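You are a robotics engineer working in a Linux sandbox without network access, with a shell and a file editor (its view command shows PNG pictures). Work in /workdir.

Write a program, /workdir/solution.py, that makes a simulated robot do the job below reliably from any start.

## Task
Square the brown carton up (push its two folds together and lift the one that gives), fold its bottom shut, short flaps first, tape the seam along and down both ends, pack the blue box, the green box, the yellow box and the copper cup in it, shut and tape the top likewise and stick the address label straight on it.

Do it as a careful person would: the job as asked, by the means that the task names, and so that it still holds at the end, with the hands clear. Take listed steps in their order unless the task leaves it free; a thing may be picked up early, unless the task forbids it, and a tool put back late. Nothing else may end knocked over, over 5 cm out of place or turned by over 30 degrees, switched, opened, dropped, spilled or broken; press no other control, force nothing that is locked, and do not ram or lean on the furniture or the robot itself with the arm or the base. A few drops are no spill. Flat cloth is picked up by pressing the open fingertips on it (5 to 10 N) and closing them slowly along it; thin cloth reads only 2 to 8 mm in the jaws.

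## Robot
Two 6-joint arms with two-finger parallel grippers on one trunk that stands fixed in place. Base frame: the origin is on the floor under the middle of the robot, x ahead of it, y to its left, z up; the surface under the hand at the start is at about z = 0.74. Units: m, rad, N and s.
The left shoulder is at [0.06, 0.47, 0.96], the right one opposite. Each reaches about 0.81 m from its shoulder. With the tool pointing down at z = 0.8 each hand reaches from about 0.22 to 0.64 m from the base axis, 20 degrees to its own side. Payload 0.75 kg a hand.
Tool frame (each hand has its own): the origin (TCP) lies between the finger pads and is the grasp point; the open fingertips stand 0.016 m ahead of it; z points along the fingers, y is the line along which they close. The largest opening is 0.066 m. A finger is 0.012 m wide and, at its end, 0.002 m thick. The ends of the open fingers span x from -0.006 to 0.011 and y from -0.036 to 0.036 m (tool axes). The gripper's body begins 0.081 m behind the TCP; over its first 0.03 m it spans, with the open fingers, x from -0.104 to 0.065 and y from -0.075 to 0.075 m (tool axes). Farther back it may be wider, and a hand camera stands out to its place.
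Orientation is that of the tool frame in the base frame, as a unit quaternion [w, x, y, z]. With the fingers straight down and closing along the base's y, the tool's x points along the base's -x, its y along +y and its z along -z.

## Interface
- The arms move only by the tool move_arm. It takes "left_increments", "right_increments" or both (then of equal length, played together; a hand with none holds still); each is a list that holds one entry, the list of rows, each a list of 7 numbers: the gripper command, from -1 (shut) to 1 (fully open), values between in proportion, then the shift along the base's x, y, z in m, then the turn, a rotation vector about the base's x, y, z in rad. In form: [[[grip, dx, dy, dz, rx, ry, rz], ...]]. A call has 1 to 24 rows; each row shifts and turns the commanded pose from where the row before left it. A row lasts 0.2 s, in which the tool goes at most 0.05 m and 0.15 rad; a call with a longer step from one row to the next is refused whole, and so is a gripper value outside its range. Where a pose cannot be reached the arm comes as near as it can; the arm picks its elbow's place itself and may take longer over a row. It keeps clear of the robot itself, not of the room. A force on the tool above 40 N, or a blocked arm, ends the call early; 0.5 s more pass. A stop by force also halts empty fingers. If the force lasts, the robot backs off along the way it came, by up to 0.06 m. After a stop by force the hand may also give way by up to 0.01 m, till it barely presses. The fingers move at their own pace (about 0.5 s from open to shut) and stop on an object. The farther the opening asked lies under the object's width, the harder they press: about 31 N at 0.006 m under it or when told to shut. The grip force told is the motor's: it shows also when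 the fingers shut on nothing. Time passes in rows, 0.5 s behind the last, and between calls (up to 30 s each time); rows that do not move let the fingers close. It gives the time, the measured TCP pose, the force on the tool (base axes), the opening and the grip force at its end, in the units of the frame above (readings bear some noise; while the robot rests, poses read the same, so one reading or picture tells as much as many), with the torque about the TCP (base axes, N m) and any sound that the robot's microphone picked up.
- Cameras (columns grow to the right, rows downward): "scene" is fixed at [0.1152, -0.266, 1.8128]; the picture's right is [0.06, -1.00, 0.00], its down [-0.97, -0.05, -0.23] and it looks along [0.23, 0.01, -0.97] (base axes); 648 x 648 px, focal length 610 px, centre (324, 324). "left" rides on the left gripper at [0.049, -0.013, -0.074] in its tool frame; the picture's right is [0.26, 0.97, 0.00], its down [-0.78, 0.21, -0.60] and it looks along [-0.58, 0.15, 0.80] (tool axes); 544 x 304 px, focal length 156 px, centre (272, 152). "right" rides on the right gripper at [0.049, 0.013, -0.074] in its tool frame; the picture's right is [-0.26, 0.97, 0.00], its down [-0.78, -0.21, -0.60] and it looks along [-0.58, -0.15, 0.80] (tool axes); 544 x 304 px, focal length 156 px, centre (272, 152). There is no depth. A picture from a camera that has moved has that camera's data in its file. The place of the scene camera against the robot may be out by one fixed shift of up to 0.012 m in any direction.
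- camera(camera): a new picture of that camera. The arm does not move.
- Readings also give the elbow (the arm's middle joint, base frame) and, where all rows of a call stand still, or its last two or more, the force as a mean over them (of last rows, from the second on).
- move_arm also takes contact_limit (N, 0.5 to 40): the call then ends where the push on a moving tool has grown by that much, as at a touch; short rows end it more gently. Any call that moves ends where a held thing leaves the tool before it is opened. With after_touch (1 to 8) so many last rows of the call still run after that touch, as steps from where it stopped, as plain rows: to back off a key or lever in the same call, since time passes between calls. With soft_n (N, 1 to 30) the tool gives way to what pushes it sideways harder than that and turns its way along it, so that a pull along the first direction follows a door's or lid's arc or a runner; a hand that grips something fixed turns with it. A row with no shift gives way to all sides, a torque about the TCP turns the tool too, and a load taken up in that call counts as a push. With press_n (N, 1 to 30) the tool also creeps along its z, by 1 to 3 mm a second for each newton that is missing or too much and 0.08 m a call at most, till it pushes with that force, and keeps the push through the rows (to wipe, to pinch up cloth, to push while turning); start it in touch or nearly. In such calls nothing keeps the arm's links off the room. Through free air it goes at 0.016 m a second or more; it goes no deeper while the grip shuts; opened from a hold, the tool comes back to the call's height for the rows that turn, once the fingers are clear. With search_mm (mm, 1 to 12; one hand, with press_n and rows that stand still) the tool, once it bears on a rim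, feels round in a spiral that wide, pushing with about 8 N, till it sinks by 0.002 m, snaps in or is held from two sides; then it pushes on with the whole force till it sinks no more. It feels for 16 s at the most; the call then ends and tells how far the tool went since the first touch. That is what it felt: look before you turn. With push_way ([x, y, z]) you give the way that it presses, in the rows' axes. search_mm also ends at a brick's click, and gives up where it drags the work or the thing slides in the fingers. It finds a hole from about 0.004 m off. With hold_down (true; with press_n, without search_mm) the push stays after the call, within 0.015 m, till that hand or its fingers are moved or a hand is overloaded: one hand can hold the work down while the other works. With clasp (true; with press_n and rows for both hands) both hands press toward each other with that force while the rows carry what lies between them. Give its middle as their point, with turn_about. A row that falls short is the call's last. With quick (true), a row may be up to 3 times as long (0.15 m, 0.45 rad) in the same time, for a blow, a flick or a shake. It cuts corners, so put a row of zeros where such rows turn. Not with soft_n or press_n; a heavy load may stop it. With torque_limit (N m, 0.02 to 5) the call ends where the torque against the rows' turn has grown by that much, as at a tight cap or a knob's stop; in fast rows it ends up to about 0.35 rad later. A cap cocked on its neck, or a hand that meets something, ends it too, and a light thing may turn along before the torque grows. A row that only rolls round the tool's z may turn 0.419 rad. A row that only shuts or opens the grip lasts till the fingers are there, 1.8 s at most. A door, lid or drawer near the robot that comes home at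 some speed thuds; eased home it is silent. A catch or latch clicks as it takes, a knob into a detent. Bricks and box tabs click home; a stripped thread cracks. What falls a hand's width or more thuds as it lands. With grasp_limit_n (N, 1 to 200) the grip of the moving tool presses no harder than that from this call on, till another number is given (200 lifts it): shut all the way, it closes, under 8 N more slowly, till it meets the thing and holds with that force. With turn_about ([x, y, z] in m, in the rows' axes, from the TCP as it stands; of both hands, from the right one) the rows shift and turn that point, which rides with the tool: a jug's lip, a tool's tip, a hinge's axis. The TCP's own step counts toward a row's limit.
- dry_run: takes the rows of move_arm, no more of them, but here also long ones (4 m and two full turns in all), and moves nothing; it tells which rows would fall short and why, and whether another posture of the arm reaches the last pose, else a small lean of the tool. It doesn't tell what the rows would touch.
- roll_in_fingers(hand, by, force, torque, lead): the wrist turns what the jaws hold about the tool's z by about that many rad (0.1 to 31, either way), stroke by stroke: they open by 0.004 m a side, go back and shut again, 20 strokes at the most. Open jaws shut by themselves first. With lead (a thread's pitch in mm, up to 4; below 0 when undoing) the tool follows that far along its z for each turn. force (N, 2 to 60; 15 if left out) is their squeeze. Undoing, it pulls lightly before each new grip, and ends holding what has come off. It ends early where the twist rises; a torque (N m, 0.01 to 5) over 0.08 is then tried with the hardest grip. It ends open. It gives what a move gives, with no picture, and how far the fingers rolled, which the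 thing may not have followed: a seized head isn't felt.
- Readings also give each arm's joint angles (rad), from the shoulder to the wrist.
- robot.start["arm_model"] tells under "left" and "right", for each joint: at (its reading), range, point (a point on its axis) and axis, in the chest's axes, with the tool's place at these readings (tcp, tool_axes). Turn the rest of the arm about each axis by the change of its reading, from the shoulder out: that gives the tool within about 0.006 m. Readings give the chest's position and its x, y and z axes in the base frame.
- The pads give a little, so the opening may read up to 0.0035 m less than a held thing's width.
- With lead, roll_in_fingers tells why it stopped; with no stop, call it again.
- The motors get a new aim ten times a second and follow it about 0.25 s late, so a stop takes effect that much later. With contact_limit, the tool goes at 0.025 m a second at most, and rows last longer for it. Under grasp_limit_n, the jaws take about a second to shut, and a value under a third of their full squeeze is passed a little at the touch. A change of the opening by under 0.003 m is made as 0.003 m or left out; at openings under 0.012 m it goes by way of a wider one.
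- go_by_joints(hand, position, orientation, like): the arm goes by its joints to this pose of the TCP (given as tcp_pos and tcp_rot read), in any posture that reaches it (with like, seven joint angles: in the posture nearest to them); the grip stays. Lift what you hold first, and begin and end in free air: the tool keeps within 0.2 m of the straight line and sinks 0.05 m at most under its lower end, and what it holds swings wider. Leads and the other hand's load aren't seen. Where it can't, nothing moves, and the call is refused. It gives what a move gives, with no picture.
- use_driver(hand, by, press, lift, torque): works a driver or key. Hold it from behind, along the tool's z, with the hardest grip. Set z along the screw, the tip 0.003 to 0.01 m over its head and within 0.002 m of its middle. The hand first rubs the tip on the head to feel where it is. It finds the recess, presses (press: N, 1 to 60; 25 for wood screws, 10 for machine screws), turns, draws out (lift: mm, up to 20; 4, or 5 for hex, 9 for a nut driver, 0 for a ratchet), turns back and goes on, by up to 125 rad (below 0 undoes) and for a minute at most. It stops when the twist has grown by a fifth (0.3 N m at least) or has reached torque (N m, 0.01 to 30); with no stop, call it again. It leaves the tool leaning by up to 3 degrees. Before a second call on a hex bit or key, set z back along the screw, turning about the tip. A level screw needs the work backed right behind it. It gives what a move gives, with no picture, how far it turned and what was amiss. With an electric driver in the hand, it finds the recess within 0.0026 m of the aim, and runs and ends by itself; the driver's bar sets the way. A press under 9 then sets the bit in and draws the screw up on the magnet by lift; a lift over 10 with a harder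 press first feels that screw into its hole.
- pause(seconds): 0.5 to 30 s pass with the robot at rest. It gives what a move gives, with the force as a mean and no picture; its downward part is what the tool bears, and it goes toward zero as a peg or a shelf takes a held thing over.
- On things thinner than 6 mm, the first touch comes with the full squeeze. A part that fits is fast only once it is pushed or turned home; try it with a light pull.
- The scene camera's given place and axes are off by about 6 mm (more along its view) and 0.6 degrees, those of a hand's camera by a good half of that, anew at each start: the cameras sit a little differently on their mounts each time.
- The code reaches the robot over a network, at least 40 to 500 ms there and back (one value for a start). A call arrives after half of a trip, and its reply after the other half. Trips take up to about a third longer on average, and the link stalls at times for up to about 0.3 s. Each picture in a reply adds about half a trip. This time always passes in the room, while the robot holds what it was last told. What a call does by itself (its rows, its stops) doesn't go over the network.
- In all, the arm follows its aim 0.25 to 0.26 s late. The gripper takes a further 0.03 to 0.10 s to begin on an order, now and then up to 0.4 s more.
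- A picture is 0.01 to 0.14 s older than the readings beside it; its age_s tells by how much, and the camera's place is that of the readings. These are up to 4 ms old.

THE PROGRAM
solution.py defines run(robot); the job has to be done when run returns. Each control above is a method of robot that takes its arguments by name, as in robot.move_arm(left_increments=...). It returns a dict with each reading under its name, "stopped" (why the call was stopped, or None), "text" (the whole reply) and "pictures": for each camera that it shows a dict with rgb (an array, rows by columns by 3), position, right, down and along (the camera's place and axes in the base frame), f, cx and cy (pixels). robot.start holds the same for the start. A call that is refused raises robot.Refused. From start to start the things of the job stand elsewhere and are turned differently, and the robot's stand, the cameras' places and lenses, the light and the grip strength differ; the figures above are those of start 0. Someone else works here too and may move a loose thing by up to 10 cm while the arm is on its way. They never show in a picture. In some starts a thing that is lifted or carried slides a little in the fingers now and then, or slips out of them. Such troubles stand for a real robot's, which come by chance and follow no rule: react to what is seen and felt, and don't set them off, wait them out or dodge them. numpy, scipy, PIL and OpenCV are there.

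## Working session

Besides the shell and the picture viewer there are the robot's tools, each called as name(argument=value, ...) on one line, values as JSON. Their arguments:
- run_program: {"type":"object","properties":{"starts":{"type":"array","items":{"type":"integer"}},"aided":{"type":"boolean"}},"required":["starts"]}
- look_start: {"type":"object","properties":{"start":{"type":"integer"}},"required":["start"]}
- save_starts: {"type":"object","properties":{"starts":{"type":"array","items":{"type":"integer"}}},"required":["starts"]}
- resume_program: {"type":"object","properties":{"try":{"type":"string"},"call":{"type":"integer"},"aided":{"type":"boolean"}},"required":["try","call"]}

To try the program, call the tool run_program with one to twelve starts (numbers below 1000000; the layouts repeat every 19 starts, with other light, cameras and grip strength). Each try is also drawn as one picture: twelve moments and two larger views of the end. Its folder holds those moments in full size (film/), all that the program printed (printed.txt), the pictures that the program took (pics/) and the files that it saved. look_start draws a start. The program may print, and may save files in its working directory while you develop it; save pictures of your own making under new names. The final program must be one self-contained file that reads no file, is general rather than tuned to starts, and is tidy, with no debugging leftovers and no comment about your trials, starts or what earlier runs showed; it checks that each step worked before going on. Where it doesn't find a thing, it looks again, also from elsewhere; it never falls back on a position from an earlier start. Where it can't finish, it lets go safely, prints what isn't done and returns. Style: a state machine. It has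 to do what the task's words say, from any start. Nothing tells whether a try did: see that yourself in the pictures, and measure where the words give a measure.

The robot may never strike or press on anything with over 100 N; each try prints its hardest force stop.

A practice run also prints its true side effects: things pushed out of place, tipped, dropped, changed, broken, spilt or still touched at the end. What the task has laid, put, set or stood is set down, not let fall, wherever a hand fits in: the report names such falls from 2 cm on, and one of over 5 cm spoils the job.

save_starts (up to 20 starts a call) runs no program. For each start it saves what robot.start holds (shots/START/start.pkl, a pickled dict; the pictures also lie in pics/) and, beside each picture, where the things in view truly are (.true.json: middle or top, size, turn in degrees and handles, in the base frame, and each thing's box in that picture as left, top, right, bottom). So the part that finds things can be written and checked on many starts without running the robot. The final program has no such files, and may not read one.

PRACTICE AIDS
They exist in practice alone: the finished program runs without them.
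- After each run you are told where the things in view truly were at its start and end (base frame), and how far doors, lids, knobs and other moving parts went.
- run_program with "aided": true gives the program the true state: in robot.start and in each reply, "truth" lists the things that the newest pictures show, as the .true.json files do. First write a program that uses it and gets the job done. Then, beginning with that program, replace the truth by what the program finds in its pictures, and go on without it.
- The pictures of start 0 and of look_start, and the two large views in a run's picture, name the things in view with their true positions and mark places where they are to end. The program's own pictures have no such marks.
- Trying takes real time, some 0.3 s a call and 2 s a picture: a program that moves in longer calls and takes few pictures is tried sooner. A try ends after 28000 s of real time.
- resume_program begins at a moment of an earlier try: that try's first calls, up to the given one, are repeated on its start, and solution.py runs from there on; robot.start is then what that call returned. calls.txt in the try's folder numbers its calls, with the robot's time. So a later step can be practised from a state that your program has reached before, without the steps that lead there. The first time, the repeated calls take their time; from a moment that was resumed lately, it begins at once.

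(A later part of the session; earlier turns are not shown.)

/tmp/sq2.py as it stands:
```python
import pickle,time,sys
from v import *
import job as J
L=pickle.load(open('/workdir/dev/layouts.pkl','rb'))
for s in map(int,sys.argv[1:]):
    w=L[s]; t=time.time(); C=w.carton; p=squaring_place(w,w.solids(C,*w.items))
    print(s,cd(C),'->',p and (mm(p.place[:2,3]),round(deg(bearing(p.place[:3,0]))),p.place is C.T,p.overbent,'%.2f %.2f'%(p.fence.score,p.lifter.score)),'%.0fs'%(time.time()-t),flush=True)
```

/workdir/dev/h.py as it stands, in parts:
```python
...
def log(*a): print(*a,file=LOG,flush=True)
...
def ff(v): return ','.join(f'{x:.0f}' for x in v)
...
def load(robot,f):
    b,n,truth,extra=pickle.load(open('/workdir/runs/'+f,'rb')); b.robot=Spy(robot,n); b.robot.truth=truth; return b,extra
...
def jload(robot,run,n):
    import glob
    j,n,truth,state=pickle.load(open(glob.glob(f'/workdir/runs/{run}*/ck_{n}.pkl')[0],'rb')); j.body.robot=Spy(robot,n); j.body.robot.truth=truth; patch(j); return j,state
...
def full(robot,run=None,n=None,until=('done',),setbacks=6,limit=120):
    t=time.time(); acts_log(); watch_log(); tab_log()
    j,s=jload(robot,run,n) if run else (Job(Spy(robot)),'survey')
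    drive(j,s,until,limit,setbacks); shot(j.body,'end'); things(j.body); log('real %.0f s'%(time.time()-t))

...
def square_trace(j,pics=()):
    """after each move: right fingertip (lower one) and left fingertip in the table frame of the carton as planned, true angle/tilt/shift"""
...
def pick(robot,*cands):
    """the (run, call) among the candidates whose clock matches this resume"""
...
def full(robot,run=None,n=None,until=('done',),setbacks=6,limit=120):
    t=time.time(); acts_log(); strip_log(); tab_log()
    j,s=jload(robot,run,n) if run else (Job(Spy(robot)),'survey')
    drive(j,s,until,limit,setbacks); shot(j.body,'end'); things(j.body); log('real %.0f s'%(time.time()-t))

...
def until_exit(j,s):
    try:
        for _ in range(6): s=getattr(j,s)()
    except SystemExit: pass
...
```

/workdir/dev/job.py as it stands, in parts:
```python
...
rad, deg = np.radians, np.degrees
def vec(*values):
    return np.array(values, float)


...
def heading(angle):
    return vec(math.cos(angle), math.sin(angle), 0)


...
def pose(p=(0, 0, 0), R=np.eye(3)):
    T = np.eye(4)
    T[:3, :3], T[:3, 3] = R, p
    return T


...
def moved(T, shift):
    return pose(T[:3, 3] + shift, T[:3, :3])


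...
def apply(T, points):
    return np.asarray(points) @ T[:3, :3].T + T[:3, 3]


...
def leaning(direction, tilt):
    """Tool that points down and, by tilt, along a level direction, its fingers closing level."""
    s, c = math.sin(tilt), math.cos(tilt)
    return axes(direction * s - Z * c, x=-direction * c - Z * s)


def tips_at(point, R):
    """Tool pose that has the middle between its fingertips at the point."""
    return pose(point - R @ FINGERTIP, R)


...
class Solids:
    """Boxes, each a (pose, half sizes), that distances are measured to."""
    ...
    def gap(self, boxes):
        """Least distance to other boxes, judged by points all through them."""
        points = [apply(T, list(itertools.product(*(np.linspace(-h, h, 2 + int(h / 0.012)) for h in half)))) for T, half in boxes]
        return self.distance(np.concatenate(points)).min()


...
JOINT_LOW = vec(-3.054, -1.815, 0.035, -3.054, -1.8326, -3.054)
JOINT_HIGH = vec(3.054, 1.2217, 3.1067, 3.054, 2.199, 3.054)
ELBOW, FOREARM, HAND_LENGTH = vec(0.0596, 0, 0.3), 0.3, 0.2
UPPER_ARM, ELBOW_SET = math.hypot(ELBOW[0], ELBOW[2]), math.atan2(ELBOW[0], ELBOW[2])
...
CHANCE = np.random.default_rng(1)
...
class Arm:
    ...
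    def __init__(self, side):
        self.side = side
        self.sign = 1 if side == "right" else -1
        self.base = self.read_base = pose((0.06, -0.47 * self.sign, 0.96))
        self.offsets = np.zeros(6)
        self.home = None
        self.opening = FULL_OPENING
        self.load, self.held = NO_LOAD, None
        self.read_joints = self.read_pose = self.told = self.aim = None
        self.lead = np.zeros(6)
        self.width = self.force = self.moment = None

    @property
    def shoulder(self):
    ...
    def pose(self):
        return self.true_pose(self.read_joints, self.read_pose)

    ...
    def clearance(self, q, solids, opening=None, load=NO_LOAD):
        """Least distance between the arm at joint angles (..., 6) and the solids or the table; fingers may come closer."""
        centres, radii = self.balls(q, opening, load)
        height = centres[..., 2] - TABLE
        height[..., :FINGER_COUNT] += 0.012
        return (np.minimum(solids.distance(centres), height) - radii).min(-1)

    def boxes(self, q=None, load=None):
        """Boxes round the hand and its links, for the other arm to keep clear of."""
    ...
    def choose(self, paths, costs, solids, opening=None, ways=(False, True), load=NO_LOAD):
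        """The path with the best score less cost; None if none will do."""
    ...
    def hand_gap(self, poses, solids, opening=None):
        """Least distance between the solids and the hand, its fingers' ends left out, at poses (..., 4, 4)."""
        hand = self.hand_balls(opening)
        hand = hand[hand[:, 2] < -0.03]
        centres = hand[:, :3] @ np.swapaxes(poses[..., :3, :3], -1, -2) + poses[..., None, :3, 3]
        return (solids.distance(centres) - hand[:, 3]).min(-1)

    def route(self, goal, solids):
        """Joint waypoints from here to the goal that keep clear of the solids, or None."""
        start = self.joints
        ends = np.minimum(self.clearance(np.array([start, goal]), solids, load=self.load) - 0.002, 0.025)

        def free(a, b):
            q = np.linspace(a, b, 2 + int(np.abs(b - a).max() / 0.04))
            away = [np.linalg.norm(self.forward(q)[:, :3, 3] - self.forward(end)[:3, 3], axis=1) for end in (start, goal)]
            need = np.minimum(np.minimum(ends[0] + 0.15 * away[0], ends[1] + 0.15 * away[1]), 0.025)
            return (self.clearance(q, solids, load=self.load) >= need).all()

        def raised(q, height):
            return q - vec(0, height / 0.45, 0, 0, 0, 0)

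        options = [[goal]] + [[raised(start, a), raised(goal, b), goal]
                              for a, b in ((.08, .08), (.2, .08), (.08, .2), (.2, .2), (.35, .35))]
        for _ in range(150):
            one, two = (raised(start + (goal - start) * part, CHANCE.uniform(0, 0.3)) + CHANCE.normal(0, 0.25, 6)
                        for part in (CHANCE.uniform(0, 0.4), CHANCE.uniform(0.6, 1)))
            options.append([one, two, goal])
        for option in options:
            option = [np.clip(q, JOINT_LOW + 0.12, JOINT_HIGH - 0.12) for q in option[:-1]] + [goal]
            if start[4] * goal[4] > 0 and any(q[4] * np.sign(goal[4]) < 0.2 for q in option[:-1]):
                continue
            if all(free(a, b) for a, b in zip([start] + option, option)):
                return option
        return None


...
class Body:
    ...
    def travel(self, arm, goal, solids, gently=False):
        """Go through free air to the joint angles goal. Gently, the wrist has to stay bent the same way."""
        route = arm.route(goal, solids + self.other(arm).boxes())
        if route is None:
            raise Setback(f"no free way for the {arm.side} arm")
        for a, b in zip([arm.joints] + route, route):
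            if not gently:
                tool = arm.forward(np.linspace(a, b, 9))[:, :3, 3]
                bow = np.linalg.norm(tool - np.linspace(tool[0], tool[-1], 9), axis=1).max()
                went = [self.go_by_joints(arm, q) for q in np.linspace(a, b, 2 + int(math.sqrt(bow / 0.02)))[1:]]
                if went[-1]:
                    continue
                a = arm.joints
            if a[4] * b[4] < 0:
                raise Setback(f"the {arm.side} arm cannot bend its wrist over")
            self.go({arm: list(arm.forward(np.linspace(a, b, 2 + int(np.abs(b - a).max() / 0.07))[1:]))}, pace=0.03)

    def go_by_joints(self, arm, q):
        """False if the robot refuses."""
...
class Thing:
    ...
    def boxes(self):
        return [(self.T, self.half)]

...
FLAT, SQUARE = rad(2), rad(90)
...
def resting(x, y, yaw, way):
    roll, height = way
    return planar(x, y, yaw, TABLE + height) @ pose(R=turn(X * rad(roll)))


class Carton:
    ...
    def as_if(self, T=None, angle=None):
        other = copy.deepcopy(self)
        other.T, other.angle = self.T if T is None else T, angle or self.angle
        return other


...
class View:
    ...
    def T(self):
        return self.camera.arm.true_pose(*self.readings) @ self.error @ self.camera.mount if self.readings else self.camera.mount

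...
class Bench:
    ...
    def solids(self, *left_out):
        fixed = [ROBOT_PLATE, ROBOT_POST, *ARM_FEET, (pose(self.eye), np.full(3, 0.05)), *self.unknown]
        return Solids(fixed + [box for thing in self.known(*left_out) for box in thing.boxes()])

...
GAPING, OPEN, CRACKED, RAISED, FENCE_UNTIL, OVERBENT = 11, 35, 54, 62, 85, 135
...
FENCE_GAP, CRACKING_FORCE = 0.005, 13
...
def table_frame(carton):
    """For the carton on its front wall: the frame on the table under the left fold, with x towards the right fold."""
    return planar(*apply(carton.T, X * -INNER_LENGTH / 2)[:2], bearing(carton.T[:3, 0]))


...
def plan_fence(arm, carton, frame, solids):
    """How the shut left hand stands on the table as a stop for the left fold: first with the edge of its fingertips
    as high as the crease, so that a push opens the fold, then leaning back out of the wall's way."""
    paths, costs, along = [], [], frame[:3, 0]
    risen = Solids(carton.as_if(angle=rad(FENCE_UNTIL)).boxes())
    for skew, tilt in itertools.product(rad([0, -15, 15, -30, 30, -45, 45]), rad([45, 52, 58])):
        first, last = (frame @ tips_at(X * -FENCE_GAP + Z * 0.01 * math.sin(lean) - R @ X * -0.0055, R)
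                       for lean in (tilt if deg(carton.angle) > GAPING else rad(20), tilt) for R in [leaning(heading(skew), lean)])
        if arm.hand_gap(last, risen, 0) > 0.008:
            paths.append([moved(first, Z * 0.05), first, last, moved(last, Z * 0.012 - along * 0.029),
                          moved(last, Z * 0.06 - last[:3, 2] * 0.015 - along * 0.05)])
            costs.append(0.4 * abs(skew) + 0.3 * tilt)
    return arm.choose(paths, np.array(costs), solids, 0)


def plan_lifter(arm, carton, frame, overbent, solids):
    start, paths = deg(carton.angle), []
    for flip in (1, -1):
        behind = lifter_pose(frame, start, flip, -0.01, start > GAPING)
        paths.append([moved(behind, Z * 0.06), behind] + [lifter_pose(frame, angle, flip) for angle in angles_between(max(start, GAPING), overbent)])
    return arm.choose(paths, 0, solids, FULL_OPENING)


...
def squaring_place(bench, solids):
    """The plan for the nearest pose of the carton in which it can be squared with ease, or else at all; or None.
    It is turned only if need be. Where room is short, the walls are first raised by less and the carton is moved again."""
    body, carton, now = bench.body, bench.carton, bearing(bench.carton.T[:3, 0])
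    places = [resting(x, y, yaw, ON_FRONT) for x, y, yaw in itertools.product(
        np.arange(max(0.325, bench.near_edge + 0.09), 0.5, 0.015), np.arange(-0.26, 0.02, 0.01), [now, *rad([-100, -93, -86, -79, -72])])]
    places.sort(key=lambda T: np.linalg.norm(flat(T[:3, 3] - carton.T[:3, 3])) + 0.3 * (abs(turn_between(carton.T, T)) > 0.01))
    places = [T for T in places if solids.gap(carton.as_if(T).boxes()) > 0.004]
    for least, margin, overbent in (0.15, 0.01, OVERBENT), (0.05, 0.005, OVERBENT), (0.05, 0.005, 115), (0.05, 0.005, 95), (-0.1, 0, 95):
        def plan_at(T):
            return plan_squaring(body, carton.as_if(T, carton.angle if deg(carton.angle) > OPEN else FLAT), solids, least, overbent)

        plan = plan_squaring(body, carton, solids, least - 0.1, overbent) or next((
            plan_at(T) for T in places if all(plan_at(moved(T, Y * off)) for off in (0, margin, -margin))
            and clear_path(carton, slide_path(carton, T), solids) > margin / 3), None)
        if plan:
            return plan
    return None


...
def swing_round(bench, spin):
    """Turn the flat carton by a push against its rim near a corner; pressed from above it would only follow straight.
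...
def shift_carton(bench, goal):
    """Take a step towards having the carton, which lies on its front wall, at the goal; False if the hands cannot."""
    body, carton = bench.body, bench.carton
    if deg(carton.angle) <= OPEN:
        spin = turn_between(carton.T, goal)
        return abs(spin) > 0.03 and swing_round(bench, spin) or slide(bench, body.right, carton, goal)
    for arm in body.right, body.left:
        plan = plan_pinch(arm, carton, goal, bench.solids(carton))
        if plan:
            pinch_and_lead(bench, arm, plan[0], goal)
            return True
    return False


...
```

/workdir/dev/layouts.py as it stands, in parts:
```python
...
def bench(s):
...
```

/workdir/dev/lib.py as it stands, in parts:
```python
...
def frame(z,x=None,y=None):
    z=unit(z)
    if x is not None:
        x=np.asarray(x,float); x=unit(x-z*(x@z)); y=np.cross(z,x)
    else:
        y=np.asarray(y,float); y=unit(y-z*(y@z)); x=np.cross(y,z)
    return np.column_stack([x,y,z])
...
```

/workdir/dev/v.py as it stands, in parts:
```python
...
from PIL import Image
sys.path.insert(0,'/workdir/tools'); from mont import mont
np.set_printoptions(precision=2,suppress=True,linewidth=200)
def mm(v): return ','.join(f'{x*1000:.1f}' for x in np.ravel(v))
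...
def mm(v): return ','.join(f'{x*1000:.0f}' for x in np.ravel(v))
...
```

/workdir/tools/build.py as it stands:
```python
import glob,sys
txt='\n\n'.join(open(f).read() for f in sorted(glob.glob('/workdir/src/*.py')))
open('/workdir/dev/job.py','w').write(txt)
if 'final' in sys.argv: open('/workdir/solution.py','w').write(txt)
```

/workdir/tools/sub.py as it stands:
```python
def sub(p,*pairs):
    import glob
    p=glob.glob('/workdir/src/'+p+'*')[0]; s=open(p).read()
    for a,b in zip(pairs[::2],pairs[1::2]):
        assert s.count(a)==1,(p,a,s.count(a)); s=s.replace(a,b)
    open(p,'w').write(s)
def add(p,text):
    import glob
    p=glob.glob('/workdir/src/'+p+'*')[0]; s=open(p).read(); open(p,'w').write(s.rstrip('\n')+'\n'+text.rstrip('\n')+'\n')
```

```bash
cd /workdir; cat > /tmp/sq4.py <<'EOF'
from v import *
import pickle
w=pickle.load(open('dev/layouts.pkl','rb'))[7]; b=w.body; C=w.carton; S=w.solids(C,*w.items); out=[]
def fence(arm,carton,frame,solids,skews,tilts,first_tilt=20):
    paths,keys,along=[],[],frame[:3,0]
    risen=Solids(carton.as_if(angle=rad(FENCE_UNTIL)).boxes())
    for skew,tilt in itertools.product(skews,tilts):
        first,last=(frame@tips_at(X*-FENCE_GAP+Z*0.01*math.sin(lean)-R@X*-0.0055,R) for lean in (rad(first_tilt or tilt),rad(tilt)) for R in [leaning(heading(rad(skew)),lean)])
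        if arm.hand_gap(last,risen,0)>0.008:
            paths.append([moved(first,Z*.05),first,last,moved(last,Z*.012-along*.029),moved(last,Z*.06-last[:3,2]*.015-along*.05)]); keys.append((skew,tilt))
    c=arm.choose(paths,0,solids,0)
    return c and (round(c.score,2),keys[c.index],[round(1e3*g) for g in arm.clearance(c.joints,solids,0)])
for x,y,yaw in itertools.product(np.arange(.32,.42,.015),np.arange(-.26,-.17,.01),(-105,-98,-93,-86,-79,-72,-65)):
    c=C.as_if(resting(x,y,rad(yaw),ON_FRONT),FLAT); g0=min(S.gap(c.as_if(angle=rad(a)).boxes()) for a in(2,24,42))
    if g0<.008: continue
    A=max([a for a in(95,105,115,125,135) if S.gap(c.as_if(angle=rad(a)).boxes())>.008],default=0)
    if A<95: continue
    for aside in(0,-.04):
        fr=table_frame(c)@pose(Y*aside); l=plan_lifter(b.right,c,fr,A,S)
        f=l and fence(b.left,c,fr,S,range(-75,76,15),(40,45,52,58,65))
        f2=l and fence(b.left,c,fr,S,range(-75,76,15),(40,45,52,58,65),0)
        if f or f2: out.append((f[0] if f else -1,A,round(l.score,2),aside,mm([x,y]),yaw,mm([g0]),f,f2))
print(len(out))
for o in sorted(out,key=lambda o:-o[0])[:10]: print(*o)
print()
for o in sorted(out,key=lambda o:-(o[-1] or [-1])[0]-o[1]/1000)[:6]: print(*o)
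EOF
tools/py /tmp/sq4.py
```

```text
46
0.57 95 0.51 0 395,-200 -65 21 (np.float64(0.57), (30, 45), [53, 12, 11, 23, 33]) (np.float64(0.64), (30, 45), [45, 11, 11, 23, 33])
0.41 95 1.0 -0.04 350,-200 -72 16 (np.float64(0.41), (-15, 40), [49, 12, 12, 10, 45]) (np.float64(0.44), (-15, 45), [29, 11, 11, 8, 38])
0.38 105 0.79 0 410,-200 -65 18 (np.float64(0.38), (30, 45), [45, 9, 7, 12, 46]) (np.float64(0.45), (30, 52), [31, 8, 8, 12, 36])
0.34 105 0.49 -0.04 335,-200 -79 20 (np.float64(0.34), (-15, 40), [51, 12, 7, 6, 50]) (np.float64(0.34), (-15, 40), [38, 7, 7, 6, 50])
0.31 105 0.28 0 410,-210 -65 8 (np.float64(0.31), (30, 45), [52, 12, 11, 14, 48]) (np.float64(0.64), (30, 45), [41, 11, 11, 14, 48])
-1 105 0.48 0 320,-200 -86 14 None (np.float64(0.3), (30, 52), [16, 11, 11, 10, 27])
-1 105 0.71 0 320,-190 -86 14 None (np.float64(0.34), (30, 52), [16, 10, 10, 10, 27])
-1 105 0.6 -0.04 320,-190 -86 14 None (np.float64(0.5), (0, 52), [16, 10, 10, 9, 29])
-1 95 1.0 0 320,-180 -86 14 None (np.float64(0.38), (30, 52), [16, 11, 11, 10, 27])
-1 95 0.92 -0.04 320,-180 -86 14 None (np.float64(0.3), (0, 40), [30, 5, 5, 11, 47])

0.31 105 0.28 0 410,-210 -65 8 (np.float64(0.31), (30, 45), [52, 12, 11, 14, 48]) (np.float64(0.64), (30, 45), [41, 11, 11, 14, 48])
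-1 115 0.27 -0.04 380,-210 -86 18 None (np.float64(0.62), (45, 52), [26, 11, 11, 20, 30])
0.57 95 0.51 0 395,-200 -65 21 (np.float64(0.57), (30, 45), [53, 12, 11, 23, 33]) (np.float64(0.64), (30, 45), [45, 11, 11, 23, 33])
-1 105 0.56 -0.04 380,-200 -86 27 None (np.float64(0.62), (45, 52), [26, 11, 11, 21, 30])
-1 105 0.86 -0.04 380,-190 -86 31 None (np.float64(0.62), (45, 52), [26, 11, 11, 21, 30])
-1 95 1.0 -0.04 380,-180 -86 21 None (np.float64(0.62), (45, 52), [26, 11, 11, 21, 30])
```

```bash
cd /workdir; cat > /tmp/e2.py <<'EOF'
import sys; sys.path.insert(0,'/workdir/tools')
from sub import *
sub('58', 'rad([45, 52, 58])', 'rad([40, 45, 52, 58])',
 'np.arange(-0.26, 0.02, 0.01), [now, *rad([-100, -93, -86, -79, -72])])]', 'np.arange(-0.29, 0.02, 0.01), [now, *rad(range(-100, -64, 7))])]',
 'swing_round(bench, spin) or', 'swing_round(bench, np.clip(spin, -0.35, 0.35)) or')
sub('20', '''        self.width = self.force = self.moment = None
''', '''        self.width = self.force = self.moment = None
        self.route_failed = False
''', '''        options = [[goal]] + [[raised(start, a), raised(goal, b), goal]
                              for a, b in ((.08, .08), (.2, .08), (.08, .2), (.2, .2), (.35, .35))]
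        for _ in range(150):
            one, two = (raised(start + (goal - start) * part, CHANCE.uniform(0, 0.3)) + CHANCE.normal(0, 0.25, 6)
                        for part in (CHANCE.uniform(0, 0.4), CHANCE.uniform(0.6, 1)))
            options.append([one, two, goal])
        for option in options:
            option = [np.clip(q, JOINT_LOW + 0.12, JOINT_HIGH - 0.12) for q in option[:-1]] + [goal]
''', '''        plain = [[]] + [[raised(start, a), raised(goal, b)] for a, b in ((.08, .08), (.2, .08), (.08, .2), (.2, .2), (.35, .35))]
        winding = [[raised(start + (goal - start) * part, CHANCE.uniform(0, 0.3)) + CHANCE.normal(0, 0.25, 6)
                    for part in (CHANCE.uniform(0, 0.4), CHANCE.uniform(0.6, 1))] for _ in range(150)]
        for option in winding + plain if self.route_failed else plain + winding:
            option = [np.clip(q, WAYPOINT_LOW, JOINT_HIGH - 0.12) for q in option] + [goal]
''', '''ELBOW, FOREARM''', '''# Pitched farther back, the elbow would come near the trunk.
WAYPOINT_LOW = np.maximum(JOINT_LOW + 0.12, vec(-4, -1, -4, -4, -4, -4))
ELBOW, FOREARM''')
sub('30', '''        for a, b in zip([arm.joints] + route, route):
''', '''        arm.route_failed = True
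        for a, b in zip([arm.joints] + route, route):
''', '''[1:]))}, pace=0.03)
''', '''[1:]))}, pace=0.03)
        arm.route_failed = False
''')
EOF
python3 /tmp/e2.py; python3 tools/build.py; tools/py /tmp/sq2.py 7 & grep -n -B1 -A12 "^3[0-9][0-9] square" runs/162_start111/log.txt | cut -c1-220 | head -60; grep -n "def square_trace" -A22 dev/h.py; wait
```

```text
27-  SETBACK 317 the folds do not give ['square', 'g', 'raise_walls', 'crack_open']
28:326 square
29-    332 seen C(468,-140) y-99 r90 a3/2 s0,0,0,0 l0,0,0,0 [] err cart(-1,-2;-0)
30-  > 332 raise_walls
31-  SETBACK 383 the folds do not give ['square', 'g', 'raise_walls', 'crack_open']
32:392 square
33-    398 seen C(471,-138) y-100 r90 a3/2 s0,0,0,0 l0,0,0,0 [] err cart(-1,-3;-0)
34-  > 398 raise_walls
35-  SETBACK 446 the folds do not give ['square', 'g', 'raise_walls', 'crack_open']
36-455 square
37-    461 seen C(473,-136) y-101 r90 a3/2 s0,0,0,0 l0,0,0,0 [] err cart(-1,-3;-1)
38-  > 461 raise_walls
39-  SETBACK 510 the folds do not give ['square', 'g', 'raise_walls', 'crack_open']
40-511 END square cart(-1,-3;-1) labe(1,-2;-0) tape(-4,-3;1) blue(3,-2;0) gree(2,-1;-1) yell(-7,-3;-6) copp(3,-1;50) leaf(-1,-5;-1)
41-512  address(577,134,815)y-88t0 blue(553,280,756)y-180t0 copper(337,279,761)y-50t0 green(387,153,754)y134t0 yellow(443,281,752)y-174t0
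42-real 461 s
173:def square_trace(j,pics=()):
174-    """after each move: right fingertip (lower one) and left fingertip in the table frame of the carton as planned, true angle/tilt/shift"""
175-    w=j.bench; b=j.body; F=np.linalg.inv(table_frame(w.carton)); k=[0]; c0=vec(*b.robot.truth['brown carton']['centre'])
176-    def fn():
177-        T=b.robot.truth; c=T['brown carton']; r=b.right; tips=[apply(F@r.pose,FINGERTIP+Y*s*r.width/2) for s in(1,-1)]; low=min(tips,key=lambda p:p[2])
178-        a=[t['now'] for n,t in T.items() if n.endswith('left wall') and 'now' in t]
179-        log(k[0],b.robot.n,'R',mm(low),'F',ff(F[:3,:3]@r.force),'| L',mm(apply(F,b.left.tip)),'F',ff(F[:3,:3]@b.left.force),'| a',a and round(a[0]),'c',mm(F[:3,:3]@(vec(*c['centre'])-c0)),'y%.0f t%s'%(c['yaw'],c['tilt']))
180-        if k[0] in pics: shot(b,f'k{k[0]}'); shot(b,f'r{k[0]}','right'); shot(b,f'l{k[0]}','left')
181-        k[0]+=1
182-    return trace(b,fn)
183-
184-def roller_state(j,look=True):
185-    w=j.bench; a=j.body.right; h=WG(w) if look else w.gun.hold; G=np.linalg.inv(w.carton.seam_frame)@a.pose@h; d=G[:3,0]; ax=-G[:3,2]
186-    return '(%s) ln%.0f tl%.0f yw%.0f sw%.0f'%(mm(apply(G,ROLLER)),deg(math.atan2(d[0],-d[2])),deg(math.asin(ax[2])),deg(math.atan2(-ax[0],ax[1])),deg(swing_of(h)))
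187-WG=J.watch_gun
188-def heard(b):
189-    h,b.heard=b.heard,[]; return ''.join(x[0] for x in h) or '-'
190-
191-def pick(robot,*cands):
192-    """the (run, call) among the candidates whose clock matches this resume"""
193-    import glob
194-    def t(c):
195-        for l in open(glob.glob(f'/workdir/runs/{c[0]}*/calls.txt')[0]):
7 (378,-188;-98;way90;a2) -> ('355,-210', -72, False, 95, '0.17 0.51') 49s
```

```bash
cd /workdir; grep -n "^def " dev/h.py | cut -c1-150; grep -n "def trace" -A12 dev/h.py | cut -c1-200; grep -n "def full" -A28 dev/h.py | cut -c1-220; ls runs/162_start102/ck* runs/162_start111/ck*
```

```text
6:def log(*a): print(*a,file=LOG,flush=True)
7:def mm(v): return ','.join(f'{x*1000:.0f}' for x in np.ravel(v))
8:def ff(v): return ','.join(f'{x:.0f}' for x in v)
22:def shot(b,name=None,cam='scene'):
27:def cent(b,tag=''):
29:def things(b,tag=''):
31:def st(b,a,tag=''): log(b.robot.n,tag,a.side[0],'p',mm(a.pose[:3,3]),'e',mm(a.pose[:3,3]-a.aim[:3,3]),'lead',mm(a.lead[:3]),'F',ff(a.force),'w',mm(
32:def ck(b,name,**extra):
34:def load(robot,f):
36:def tbox(b,*names):
39:def true_carton(b,T):
49:def trace(b,fn):
59:def terr(w):
67:def save(w,name,**extra):
69:def restore(robot,f):
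71:def overlay(w,view,name,things=None,scale=2):
76:def jsave(j,name,state):
78:def jload(robot,run,n):
81:def status(j):
88:def drive(j,state,until,limit=14,setbacks=3,pics=False):
111:def walls(b,tag=''):
116:def watch_log():
124:def patch(j):
129:def tab_log():
139:def acts_log():
147:def full(robot,run=None,n=None,until=('done',),setbacks=6,limit=120):
152:def flap_trace(j,pics=(),cam='scene'):
162:def arm_trace(j,arms=None):
169:def gun_state(j,tag=''):
173:def square_trace(j,pics=()):
184:def roller_state(j,look=True):
188:def heard(b):
191:def pick(robot,*cands):
200:def patch(j):
205:def strip_log():
216:def full(robot,run=None,n=None,until=('done',),setbacks=6,limit=120):
221:def clasp_trace(j,pics=()):
243:def until_exit(j,s):
247:def clasp_log(j,stop=True):
262:def quiet_logs():
294:def full(robot,*a,**k): quiet_logs(); _full(robot,*a,**k)
295:def clasp_fine(j,pics=()):
317:def clasp_slip(j):
49:def trace(b,fn):
50-    """call fn after every Body.move"""
51-    m=Body.move
52-    def move(s,*a,**k):
53-        r=m(s,*a,**k); fn(); return r
54-    p=Body.press
55-    def press(s,*a,**k):
56-        r=p(s,*a,**k); fn(); return r
57-    Body.press=press; Body.move=move; return lambda:(setattr(Body,'move',m),setattr(Body,'press',p))
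58-FURNITURE=[ROBOT_PLATE]
59-def terr(w):
60-    Tt=w.body.robot.truth; out=[]
61-    for t in w.known():
--
224:    def traced(bench,plan,goal):
225-        k=[0]
226-        log('goal',mm(goal[:2,3]),'%.0f'%deg(bearing(goal[:3,0])),'n',len(plan[b.left].poses),*[f'{a.side[0]} z%s'%ff(100*(bench.carton.T[:3,:3].T@plan[a].poses[1][:3,2])) for a in b.arms])
227-        def fn():
228-            T=b.robot.truth; ax=unit(b.left.tip-b.right.tip); c=T['brown carton']; o=[]
229-            for a in b.arms:
230-                e=a.pose[:3,3]-a.aim[:3,3]; s=-a.sign; ea=e@ax*s; fa=a.force@ax*s
231-                o.append(f"{a.side[0]} e{ea*1e3:.0f}/{1e3*np.linalg.norm(e-ax*(e@ax)):.0f} ld{1e3*a.lead[:3]@ax*s:.0f}/{1e3*np.linalg.norm(a.lead[:3]-ax*(a.lead[:3]@ax)):.0f} F{fa:.0f}/{np.linalg.
232-            mid=(b.left.tip+b.right.tip)/2
233-            log(k[0],b.robot.n,*o,'gap %.0f'%(1e3*np.linalg.norm(b.left.tip-b.right.tip)),'d %.0f'%(1e3*np.linalg.norm(mid-vec(*c['centre']))),'y%.0f/%.0f t%s'%(c['yaw'],wrap(deg(bearing(ax))+90,1
234-            if k[0] in pics: shot(b,f'k{k[0]}')
235-            k[0]+=1
236-        cf=Bench.confirm
--
256:    def traced(bench,plan,goal):
257-        log('goal',mm(goal[:2,3]),'%.0f'%deg(bearing(goal[:3,0])))
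258-        try: lead(bench,plan,goal)
259-        except Setback as e: log('SETBACK',e)
260-        shot(b,'after'); log('end',mm(true_carton(b,goal.copy())[:3,3])); raise SystemExit
261-    if stop: J.clasp_and_lead=traced
262-def quiet_logs():
263-    """clasp: calls, worst forces and seen tilt; pack: true places of the items in the carton before and after each release"""
264-    cl=Body.clasp; sn=Bench.seen_near; sd=J.set_down; lead=J.clasp_and_lead; rec=[]
265-    def clasp(s,goals,*a):
266-        n=s.robot.n
267-        try: cl(s,goals,*a)
268-        finally:
147:def full(robot,run=None,n=None,until=('done',),setbacks=6,limit=120):
148-    t=time.time(); acts_log(); watch_log(); tab_log()
149-    j,s=jload(robot,run,n) if run else (Job(Spy(robot)),'survey')
150-    drive(j,s,until,limit,setbacks); shot(j.body,'end'); things(j.body); log('real %.0f s'%(time.time()-t))
151-
152-def flap_trace(j,pics=(),cam='scene'):
153-    w=j.bench; b=j.body; F=np.linalg.inv(w.carton.seam_frame); k=[0]
154-    def fn():
155-        T=b.robot.truth; e='bottom' if w.carton.upper_end==BOTTOM else 'top'; o='top' if e=='bottom' else 'bottom'
156-        fl=lambda e:' '.join(f"{T[n]['now']:.0f}" if n in T else '-' for x in('front','back','left','right') for n in[f'brown carton {x} {e} flap'])
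157-        c=T['brown carton']; log(' ',k[0],b.robot.n,'L',mm(apply(F,b.left.tip)),'R',mm(apply(F,b.right.tip)),'|',fl(e),'|',fl(o),'| c',mm(apply(F,vec(*c['centre']))),'y%.0f t%s'%(c['yaw'],c['tilt']))
158-        if k[0] in pics: shot(b,f'k{k[0]}',cam)
159-        k[0]+=1
160-    return trace(b,fn),fn
161-
162-def arm_trace(j,arms=None):
163-    b=j.body; k=[0]
164-    def fn():
165-        c=b.robot.truth.get('brown carton',{})
166-        log(k[0],b.robot.n,*[f"{a.side[0]} e{mm(a.pose[:3,3]-a.aim[:3,3])} ld{mm(a.lead[:3])} F{ff(a.force)} |" for a in arms or b.arms],mm(c.get('centre',0)),c.get('yaw'),c.get('tilt')); k[0]+=1
167-    return trace(b,fn),fn
168-
169-def gun_state(j,tag=''):
170-    w=j.bench; a=j.body.right; w.glance(); h=J.watch_gun(w); G=np.linalg.inv(w.carton.seam_frame)@a.pose@h; d=G[:3,0]
171-    log(j.body.robot.n,tag,'roller',mm(apply(G,ROLLER)),'lean %.0f'%deg(math.atan2(d[0],-d[2])),'sw %.0f'%deg(swing_of(h)),'F',ff(w.carton.seam_frame[:3,:3].T@a.force),'C',mm(w.carton.T[:2,3]),'%.0f'%deg(bearing(w.ca
172-
173-def square_trace(j,pics=()):
174-    """after each move: right fingertip (lower one) and left fingertip in the table frame of the carton as planned, true angle/tilt/shift"""
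175-    w=j.bench; b=j.body; F=np.linalg.inv(table_frame(w.carton)); k=[0]; c0=vec(*b.robot.truth['brown carton']['centre'])
--
216:def full(robot,run=None,n=None,until=('done',),setbacks=6,limit=120):
217-    t=time.time(); acts_log(); strip_log(); tab_log()
218-    j,s=jload(robot,run,n) if run else (Job(Spy(robot)),'survey')
219-    drive(j,s,until,limit,setbacks); shot(j.body,'end'); things(j.body); log('real %.0f s'%(time.time()-t))
220-
221-def clasp_trace(j,pics=()):
222-    """per move, for each hand: tip in the true carton's frame (along, across, up), error and force along the axis (+ = squeezed)"""
223-    b=j.body; w=j.bench; cl=J.clasp_and_lead
224-    def traced(bench,plan,goal):
225-        k=[0]
226-        log('goal',mm(goal[:2,3]),'%.0f'%deg(bearing(goal[:3,0])),'n',len(plan[b.left].poses),*[f'{a.side[0]} z%s'%ff(100*(bench.carton.T[:3,:3].T@plan[a].poses[1][:3,2])) for a in b.arms])
227-        def fn():
228-            T=b.robot.truth; ax=unit(b.left.tip-b.right.tip); c=T['brown carton']; o=[]
229-            for a in b.arms:
230-                e=a.pose[:3,3]-a.aim[:3,3]; s=-a.sign; ea=e@ax*s; fa=a.force@ax*s
231-                o.append(f"{a.side[0]} e{ea*1e3:.0f}/{1e3*np.linalg.norm(e-ax*(e@ax)):.0f} ld{1e3*a.lead[:3]@ax*s:.0f}/{1e3*np.linalg.norm(a.lead[:3]-ax*(a.lead[:3]@ax)):.0f} F{fa:.0f}/{np.linalg.norm(a.force-ax*(a.f
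232-            mid=(b.left.tip+b.right.tip)/2
233-            log(k[0],b.robot.n,*o,'gap %.0f'%(1e3*np.linalg.norm(b.left.tip-b.right.tip)),'d %.0f'%(1e3*np.linalg.norm(mid-vec(*c['centre']))),'y%.0f/%.0f t%s'%(c['yaw'],wrap(deg(bearing(ax))+90,180)-90,c['tilt']))
234-            if k[0] in pics: shot(b,f'k{k[0]}')
235-            k[0]+=1
236-        cf=Bench.confirm
237-        def confirm(s,t): cf(s,t); trace(b,fn)
238-        Bench.confirm=confirm
239-        try: cl(bench,plan,goal)
240-        except Setback as e: log('SETBACK',e)
241-        shot(b,'after'); raise SystemExit
242-    J.clasp_and_lead=traced
243-def until_exit(j,s):
244-    try:
--
294:def full(robot,*a,**k): quiet_logs(); _full(robot,*a,**k)
295-def clasp_fine(j,pics=()):
296-    """after each call of a clasp: both tips (along, across, up) in the true carton's frame, forces, the carton's rise and tilt"""
297-    b=j.body; w=j.bench; lead=J.clasp_and_lead; pl=Body.play; k=[0]
298-    def true_T():
299-        Tt=b.robot.truth; P={n:vec(*Tt[n]['centre']) for n in Tt if n.startswith('brown') and 'centre' in Tt[n]}
300-        return P
301-    def led(bench,plan,path):
302-        F=np.linalg.inv(planar(*path[0][:2,3],bearing(path[0][:3,0]),path[0][2,3])); c0={}
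303-        log('held',*[f"{a.side[0]} z{ff(100*F[:3,:3]@plan[a].poses[1][:3,2])} y{ff(100*F[:3,:3]@plan[a].poses[1][:3,1])}" for a in b.arms])
304-        def play(s,tracks,**o):
305-            r=pl(s,tracks,**o)
306-            if o.get('clasp'):
307-                P=true_T(); c0.update({n:p for n,p in P.items() if n not in c0}); d=lambda n:mm(F[:3,:3]@(P[n]-c0[n])) if n in P else '-'
308-                log(k[0],s.robot.n,*[f"{a.side[0]}({mm(apply(F,a.tip))}) F{ff(F[:3,:3]@a.force)}" for a in b.arms],'| f',d('brown carton'),'l',d('brown carton left wall'),'r',d('brown carton right wall'),'t',s.robot.
309-                if k[0] in pics: shot(b,f'k{k[0]}'); shot(b,f'r{k[0]}','right'); shot(b,f'l{k[0]}','left')
310-                k[0]+=1
311-            return r
312-        Body.play=play
313-        try: lead(bench,plan,path); log('OK')
314-        except Setback as e: log('SETBACK',e)
315-        raise SystemExit
316-    J.clasp_and_lead=led
317-def clasp_slip(j):
318-    """after each clasp step: where each pad is on the true end wall (across, up; from the first), nominal and true tilt"""
319-    b=j.body; cl=Body.clasp; lead=J.clasp_and_lead; out=[]
320-    def led(bench,plan,path):
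321-        own=Solids(bench.carton.shape()); pads={}
322-        for a,c in plan.items():
runs/162_start102/ck_0.pkl
runs/162_start102/ck_114.pkl
runs/162_start102/ck_138.pkl
runs/162_start102/ck_159.pkl
runs/162_start102/ck_181.pkl
runs/162_start102/ck_203.pkl
runs/162_start102/ck_225.pkl
runs/162_start102/ck_242.pkl
runs/162_start102/ck_97.pkl
runs/162_start102/ck_sb153.pkl
runs/162_start102/ck_sb175.pkl
runs/162_start102/ck_sb197.pkl
runs/162_start102/ck_sb219.pkl
runs/162_start102/ck_sb241.pkl
runs/162_start111/ck_0.pkl
runs/162_start111/ck_113.pkl
runs/162_start111/ck_141.pkl
runs/162_start111/ck_163.pkl
runs/162_start111/ck_182.pkl
runs/162_start111/ck_215.pkl
runs/162_start111/ck_244.pkl
runs/162_start111/ck_263.pkl
runs/162_start111/ck_326.pkl
runs/162_start111/ck_392.pkl
runs/162_start111/ck_455.pkl
runs/162_start111/ck_511.pkl
runs/162_start111/ck_86.pkl
runs/162_start111/ck_sb176.pkl
runs/162_start111/ck_sb317.pkl
runs/162_start111/ck_sb383.pkl
runs/162_start111/ck_sb446.pkl
runs/162_start111/ck_sb510.pkl
```

```bash
cd /workdir; echo "Arm.route_failed=False" >> dev/h.py; sed -n 243,246p dev/h.py; cat > solution.py <<'EOF'
import sys; sys.path.insert(0,'/workdir/dev')
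from h import *
def run(robot):
    r,n=pick(robot,('162_start111',326),('162_start102',159))
    if n==159: return full(robot,r,n,until=('fold_long',),setbacks=3)
    j,s=jload(robot,r,n); rw=J.raise_walls
    def traced(bench,plan):
        log('fence z',ff(100*plan.frame[:3,:3].T@plan.fence.poses[1][:3,2]),'aside',mm(apply(np.linalg.inv(table_frame(bench.carton)),plan.frame[:3,3])),'flip',plan.lifter.index)
        square_trace(j,pics=(9,13,20))
        try: rw(bench,plan)
        except Setback as e: log(e)
        raise SystemExit
    J.raise_walls=traced
    until_exit(j,s)
EOF
```

```text
def until_exit(j,s):
    try:
        for _ in range(6): s=getattr(j,s)()
    except SystemExit: pass
```

resume_program(try="162_start111", call=326, aided=true)

```text
start 111: the program ran to its end; ended at 547 s after 62 calls; force stops 0; side effects: none; picture: runs/163_start111/film.png
truly, at the start (base frame, m): blue box middle [0.597, -0.031, 0.756], turned -68.0 degrees; brown carton inside top [0.491, -0.229, 0.818], turned -99.0 degrees; green box middle [0.387, 0.153, 0.754], turned 134.0 degrees; yellow box middle [0.431, -0.036, 0.752], turned -155.0 degrees; copper cup middle [0.341, 0.011, 0.761], turned -29.0 degrees; address label middle [0.577, 0.134, 0.815], turned -88.0 degrees; brown carton left bottom flap middle [0.457, -0.188, 0.748], turned to 0.0 degrees (shut 90.0, open 0.0); brown carton front bottom flap middle [0.448, -0.222, 0.742], turned to 0.0 degrees (shut 90.0, open 0.0); brown carton back bottom flap middle [0.425, -0.371, 0.751], turned to 0.0 degrees (shut 90.0, open 0.0); brown carton left wall middle [0.541, -0.201, 0.748], turned to 2.0 degrees (shut 90.0, open 0.0); brown carton back wall middle [0.513, -0.384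, 0.751], turned to 178.0 degrees (shut 90.0, open 0.0); label feeder middle [0.603, 0.135, 0.777], turned -88.0 degrees; brown carton left top flap middle [0.625, -0.213, 0.748], turned to 0.0 degrees (shut 90.0, open 0.0); brown carton front top flap middle [0.623, -0.249, 0.742], turned to 0.0 degrees (shut 90.0, open 0.0); brown carton back top flap middle [0.601, -0.397, 0.751], turned to 0.0 degrees (shut 90.0, open 0.0)
truly, at the end (base frame, m): brown carton middle [0.47, -0.137, 0.742], turned -99.0 degrees; blue box middle [0.553, 0.28, 0.756], turned -180.0 degrees; brown carton inside top [0.426, -0.13, 0.818], turned -99.0 degrees; green box middle [0.387, 0.153, 0.754], turned 134.0 degrees; yellow box middle [0.443, 0.281, 0.752], turned -174.0 degrees; copper cup middle [0.337, 0.279, 0.761], turned -50.0 degrees; address label middle [0.577, 0.134, 0.815], turned -88.0 degrees; brown carton left wall middle [0.476, -0.102, 0.748], turned to 2.0 degrees (shut 90.0, open 0.0); brown carton left bottom flap middle [0.392, -0.089, 0.748], turned to 0.0 degrees (shut 90.0, open 0.0); brown carton back wall middle [0.446, -0.285, 0.751], turned to 178.0 degrees (shut 90.0, open 0.0); brown carton back bottom flap middle [0.359, -0.271, 0.751], turned to 0.0 degrees (shut 90.0, open 0.0); brown carton front bottom flap middle [0.383, -0.123, 0.742], turned to 0.1 degrees (shut 90.0, open 0.0); brown carton left top flap middle [0.56, -0.116, 0.748], turned to 0.0 degrees (shut 90.0, open 0.0); brown carton back top flap middle [0.534, -0.299, 0.751], turned to 0.0 degrees (shut 90.0, open 0.0); brown carton front top flap middle [0.558, -0.151, 0.742], turned to 0.1 degrees (shut 90.0, open 0.0); label feeder middle [0.603, 0.135, 0.777], turned -88.0 degrees
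truly, parts that move: brown carton left bottom flap turns from 90 (shut) to 0 (open) degrees: 0 at the start, 0 to 0 on the way, 0 at the end; brown carton front bottom flap turns from 90 (shut) to 0 (open) degrees: 0 at the start, 0 to 0.1 on the way, 0.1 at the end; brown carton back bottom flap turns from 90 (shut) to 0 (open) degrees: 0 at the start, 0 to 0 on the way, 0 at the end; brown carton left wall turns from 90 (shut) to 0 (open) degrees: 2 at the start, 2 to 2 on the way, 2 at the end; brown carton back wall turns from 90 (shut) to 0 (open) degrees: 178 at the start, 178 to 178 on the way, 178 at the end; brown carton left top flap turns from 90 (shut) to 0 (open) degrees: 0 at the start, 0 to 0 on the way, 0 at the end; brown carton front top flap turns from 90 (shut) to 0 (open) degrees: 0 at the start, 0 to 0.1 on the way, 0.1 at the end; brown carton back top flap turns from 90 (shut) to 0 (open) degrees: 0 at the start, 0 to 0 on the way, 0 at the end
```

resume_program(try="162_start102", call=159, aided=true)

```text
start 102: the program ran to its end; ended at 735 s after 225 calls; force stops 1, the hardest at 40 N; side effects: none; picture: runs/164_start102/film.png
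truly, at the start (base frame, m): brown carton middle [0.378, -0.188, 0.742], turned -98.0 degrees; blue box middle [0.615, -0.047, 0.756], turned -94.0 degrees; brown carton inside top [0.334, -0.182, 0.818], turned -98.0 degrees; green box middle [0.524, 0.226, 0.754], turned 71.0 degrees; yellow box middle [0.277, 0.112, 0.752], turned -110.0 degrees; copper cup middle [0.335, 0.193, 0.761], turned 165.0 degrees; address label middle [0.414, 0.024, 0.815], turned -56.0 degrees; brown carton back wall middle [0.357, -0.336, 0.751], turned to 178.0 degrees (shut 90.0, open 0.0); brown carton back top flap middle [0.445, -0.349, 0.751], turned to 0.0 degrees (shut 90.0, open 0.0); label feeder middle [0.435, 0.039, 0.777], turned -56.0 degrees; brown carton front top flap middle [0.466, -0.201, 0.742], turned to 0.0 degrees (shut 90.0, open 0.0); brown carton back bottom flap middle [0.269, -0.324, 0.751], turned to 0.0 degrees (shut 90.0, open 0.0); brown carton left wall middle [0.384, -0.153, 0.748], turned to 2.0 degrees (shut 90.0, open 0.0); brown carton left top flap middle [0.468, -0.165, 0.748], turned to 0.0 degrees (shut 90.0, open 0.0); brown carton front bottom flap middle [0.291, -0.175, 0.742], turned to 0.0 degrees (shut 90.0, open 0.0); brown carton left bottom flap middle [0.299, -0.141, 0.748], turned to 0.0 degrees (shut 90.0, open 0.0)
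truly, at the end (base frame, m): brown carton middle [0.329, -0.243, 0.743], turned -88.0 degrees; blue box middle [0.34, 0.305, 0.756], turned 179.0 degrees; brown carton inside top [0.286, -0.245, 0.821], turned -88.0 degrees; green box middle [0.524, 0.226, 0.754], turned 71.0 degrees; yellow box middle [0.277, 0.112, 0.752], turned -110.0 degrees; copper cup middle [0.335, 0.193, 0.761], turned 165.0 degrees; address label middle [0.414, 0.024, 0.815], turned -56.0 degrees; brown carton back bottom flap middle [0.247, -0.337, 0.87], turned to -1.0 degrees (shut 90.0, open 0.0); brown carton right bottom flap middle [0.252, -0.403, 0.806], turned to 0.0 degrees (shut 90.0, open 0.0); brown carton back wall middle [0.336, -0.333, 0.867], turned to 126.8 degrees (shut 90.0, open 0.0); brown carton right wall middle [0.337, -0.4, 0.804], turned to 53.2 degrees (shut 90.0, open 0.0); brown carton back top flap middle [0.424, -0.329, 0.865], turned to 0.1 degrees (shut 90.0, open 0.0); brown carton right top flap middle [0.422, -0.396, 0.802], turned to 0.2 degrees (shut 90.0, open 0.0); red tape gun middle [0.445, -0.554, 0.769], turned -18.0 degrees
truly, parts that move: brown carton back wall turns from 90 (shut) to 0 (open) degrees: 178 at the start, 50.2 to 178 on the way, 126.8 at the end; brown carton back top flap turns from 90 (shut) to 0 (open) degrees: 0 at the start, 0 to 0.1 on the way, 0.1 at the end; brown carton front top flap turns from 90 (shut) to 0 (open) degrees: 0 at the start, -0.1 to 1.4 on the way, 1.4 at the end; brown carton back bottom flap turns from 90 (shut) to 0 (open) degrees: 0 at the start, -14.4 to 0.5 on the way, -1 at the end; brown carton left wall turns from 90 (shut) to 0 (open) degrees: 2 at the start, 2 to 129.8 on the way, 53.2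 at the end; brown carton left top flap turns from 90 (shut) to 0 (open) degrees: 0 at the start, 0 to 0 on the way, 0 at the end; brown carton front bottom flap turns from 90 (shut) to 0 (open) degrees: 0 at the start, -14.8 to 1.7 on the way, -3.9 at the end; brown carton left bottom flap turns from 90 (shut) to 0 (open) degrees: 0 at the start, 0 to 0 on the way, 0 at the end
```

```bash
cd /workdir; cut -c1-200 runs/163*/log.txt; cut -c1-200 runs/164*/log.txt
```

```text
fence z 34,0,-94 aside 0,-35,0 flip 0
0 339 R 545,-192,361 F 1,2,-1 | L -11,-35,46 F -2,-3,1 | a 2 c 0,0,0 y-99 t0
1 342 R 545,-193,361 F 1,2,0 | L -11,-36,2 F 5,7,2 | a 2 c 0,0,0 y-99 t0
2 344 R 545,-193,361 F 0,2,0 | L -11,-36,1 F -12,-15,10 | a 2 c 0,0,0 y-99 t0
3 348 R 381,-34,71 F 0,2,4 | L -10,-36,1 F -9,-11,9 | a 2 c 0,0,0 y-99 t0
4 351 R 380,-35,14 F -2,3,2 | L -10,-36,1 F -8,-10,9 | a 2 c 0,0,0 y-99 t0
5 352 R 379,-35,10 F -0,2,4 | L -10,-36,1 F -9,-9,9 | a 2 c 0,0,0 y-99 t0
6 355 R 373,-36,10 F 2,-3,3 | L -10,-36,1 F -6,-8,9 | a 2 c 0,0,0 y-99 t0
7 356 R 367,-36,11 F 4,-7,3 | L -10,-36,1 F -7,-8,10 | a 2 c 0,0,0 y-99 t0
8 357 R 346,-34,11 F 6,-7,6 | L -10,-35,1 F -4,-6,8 | a 2 c 0,0,0 y-99 t0
9 358 R 335,-37,12 F 2,-5,-1 | L -10,-35,1 F -5,-6,8 | a 2 c 0,0,0 y-99 t0
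10 362 R 319,-36,17 F 3,-5,-2 | L -10,-35,1 F -4,-5,9 | a 2 c -3,2,0 y-100 t0
11 363 R 297,-34,27 F 3,-5,-4 | L -10,-35,1 F -3,-4,8 | a 2 c -3,2,0 y-100 t0
12 364 R 293,-35,28 F 3,-4,-3 | L -10,-35,1 F -4,-5,8 | a 2 c -3,2,0 y-100 t0
13 365 R 271,-33,39 F 3,-4,-3 | L -10,-35,1 F -4,-4,8 | a 2 c -3,2,0 y-100 t0
14 369 R 265,-34,42 F 4,-6,-2 | L -10,-35,1 F -3,-4,8 | a 2 c -3,2,0 y-100 t0
15 371 R 264,-36,48 F -0,-1,-5 | L -10,-35,1 F -3,-3,8 | a 2 c -3,2,0 y-100 t0
16 373 R 261,-35,64 F 1,-1,-6 | L -10,-35,1 F -3,-4,8 | a 2 c -3,2,0 y-100 t0
17 374 R 259,-34,82 F 1,-2,-7 | L -10,-35,1 F -4,-3,8 | a 2 c -3,2,0 y-100 t0
18 375 R 250,-34,103 F 2,-2,-7 | L -9,-35,1 F -4,-3,8 | a 2 c -3,2,0 y-100 t0
19 377 R 224,-33,126 F 0,-1,-5 | L -9,-35,1 F -3,-2,8 | a 2 c -3,2,0 y-100 t0
20 378 R 224,-34,126 F -1,0,-2 | L -8,-33,3 F -2,5,12 | a 2 c -1,1,0 y-99 t0
21 383 R 327,-34,105 F -4,8,-1 | L -8,-33,3 F -3,2,11 | a 2 c -1,1,0 y-99 t0
22 385 R 349,-35,78 F -0,2,4 | L -8,-33,3 F -3,2,11 | a 2 c -1,1,0 y-99 t0
23 386 R 365,-35,54 F -1,3,3 | L -8,-33,3 F -3,0,10 | a 2 c -1,1,0 y-99 t0
24 387 R 383,-35,48 F -0,3,4 | L -8,-33,3 F -2,1,10 | a 2 c -1,1,0 y-99 t0
the folds do not give
159 square
    164 seen C(365,-178) y-71 r90 a3/2 s0,0,0,0 l0,0,0,0 [] err cart(-1,-3;-1)
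  > 164 slide right carton
178 square
    182 seen C(333,-226) y-79 r90 a3/2 s0,0,0,0 l0,0,0,0 [] err cart(-1,-3;-0)
  > 182 raise_walls
263 square
    266 seen C(337,-229) y-81 r90 a85/85 s0,0,0,0 l-3,-0,-2,0 [] err cart(-2,-3;-0)
  > 266 pinch_and_lead right
286 square
    291 seen C(327,-352) y-85 r90 a68/67 s0,0,0,0 l-4,-2,-7,-2 [fb-4] err cart(-3,-3;-0)
  > 291 take right blue box
319 square
    324 seen C(327,-352) y-85 r90 a68/67 s0,0,0,0 l-3,-3,-9,-4 [fb-4] err cart(-3,-3;-0)
  > 324 take left blue box
350 square
    354 seen C(327,-352) y-85 r90 a68/67 s0,0,0,0 l-3,-4,-9,-6 [fb-4] err cart(-3,-3;-0)
  > 354 raise_walls
  SETBACK 369 the carton has slipped from under the hand ['square', 'g', 'raise_walls']
375 square
    378 seen C(327,-246) y-88 r90 a53/127 s0,0,0,0 l-3,-5,-4,-6 [] err cart(-2,-3;0)
  SETBACK 378 the carton cannot be drawn to its place ['square']
381 square
    382 seen C(327,-246) y-88 r90 a53/127 s0,0,0,0 l-1,-5,-3,-6 [] err cart(-2,-3;0)
  SETBACK 382 the carton cannot be drawn to its place ['square']
383 END square cart(-2,-3;0) labe(2,-4;-1) tape(-4,-5;-1) blue(0,-3;1) gree(4,-3;-0) yell(2,-1;-1) copp(2,-3;32) leaf(1,-12;-3)
384  address(414,24,815)y-56t0 blue(340,305,756)y179t0 copper(335,193,761)y165t0 green(524,226,754)y71t0 yellow(277,112,752)y-110t0
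real 247 s
```

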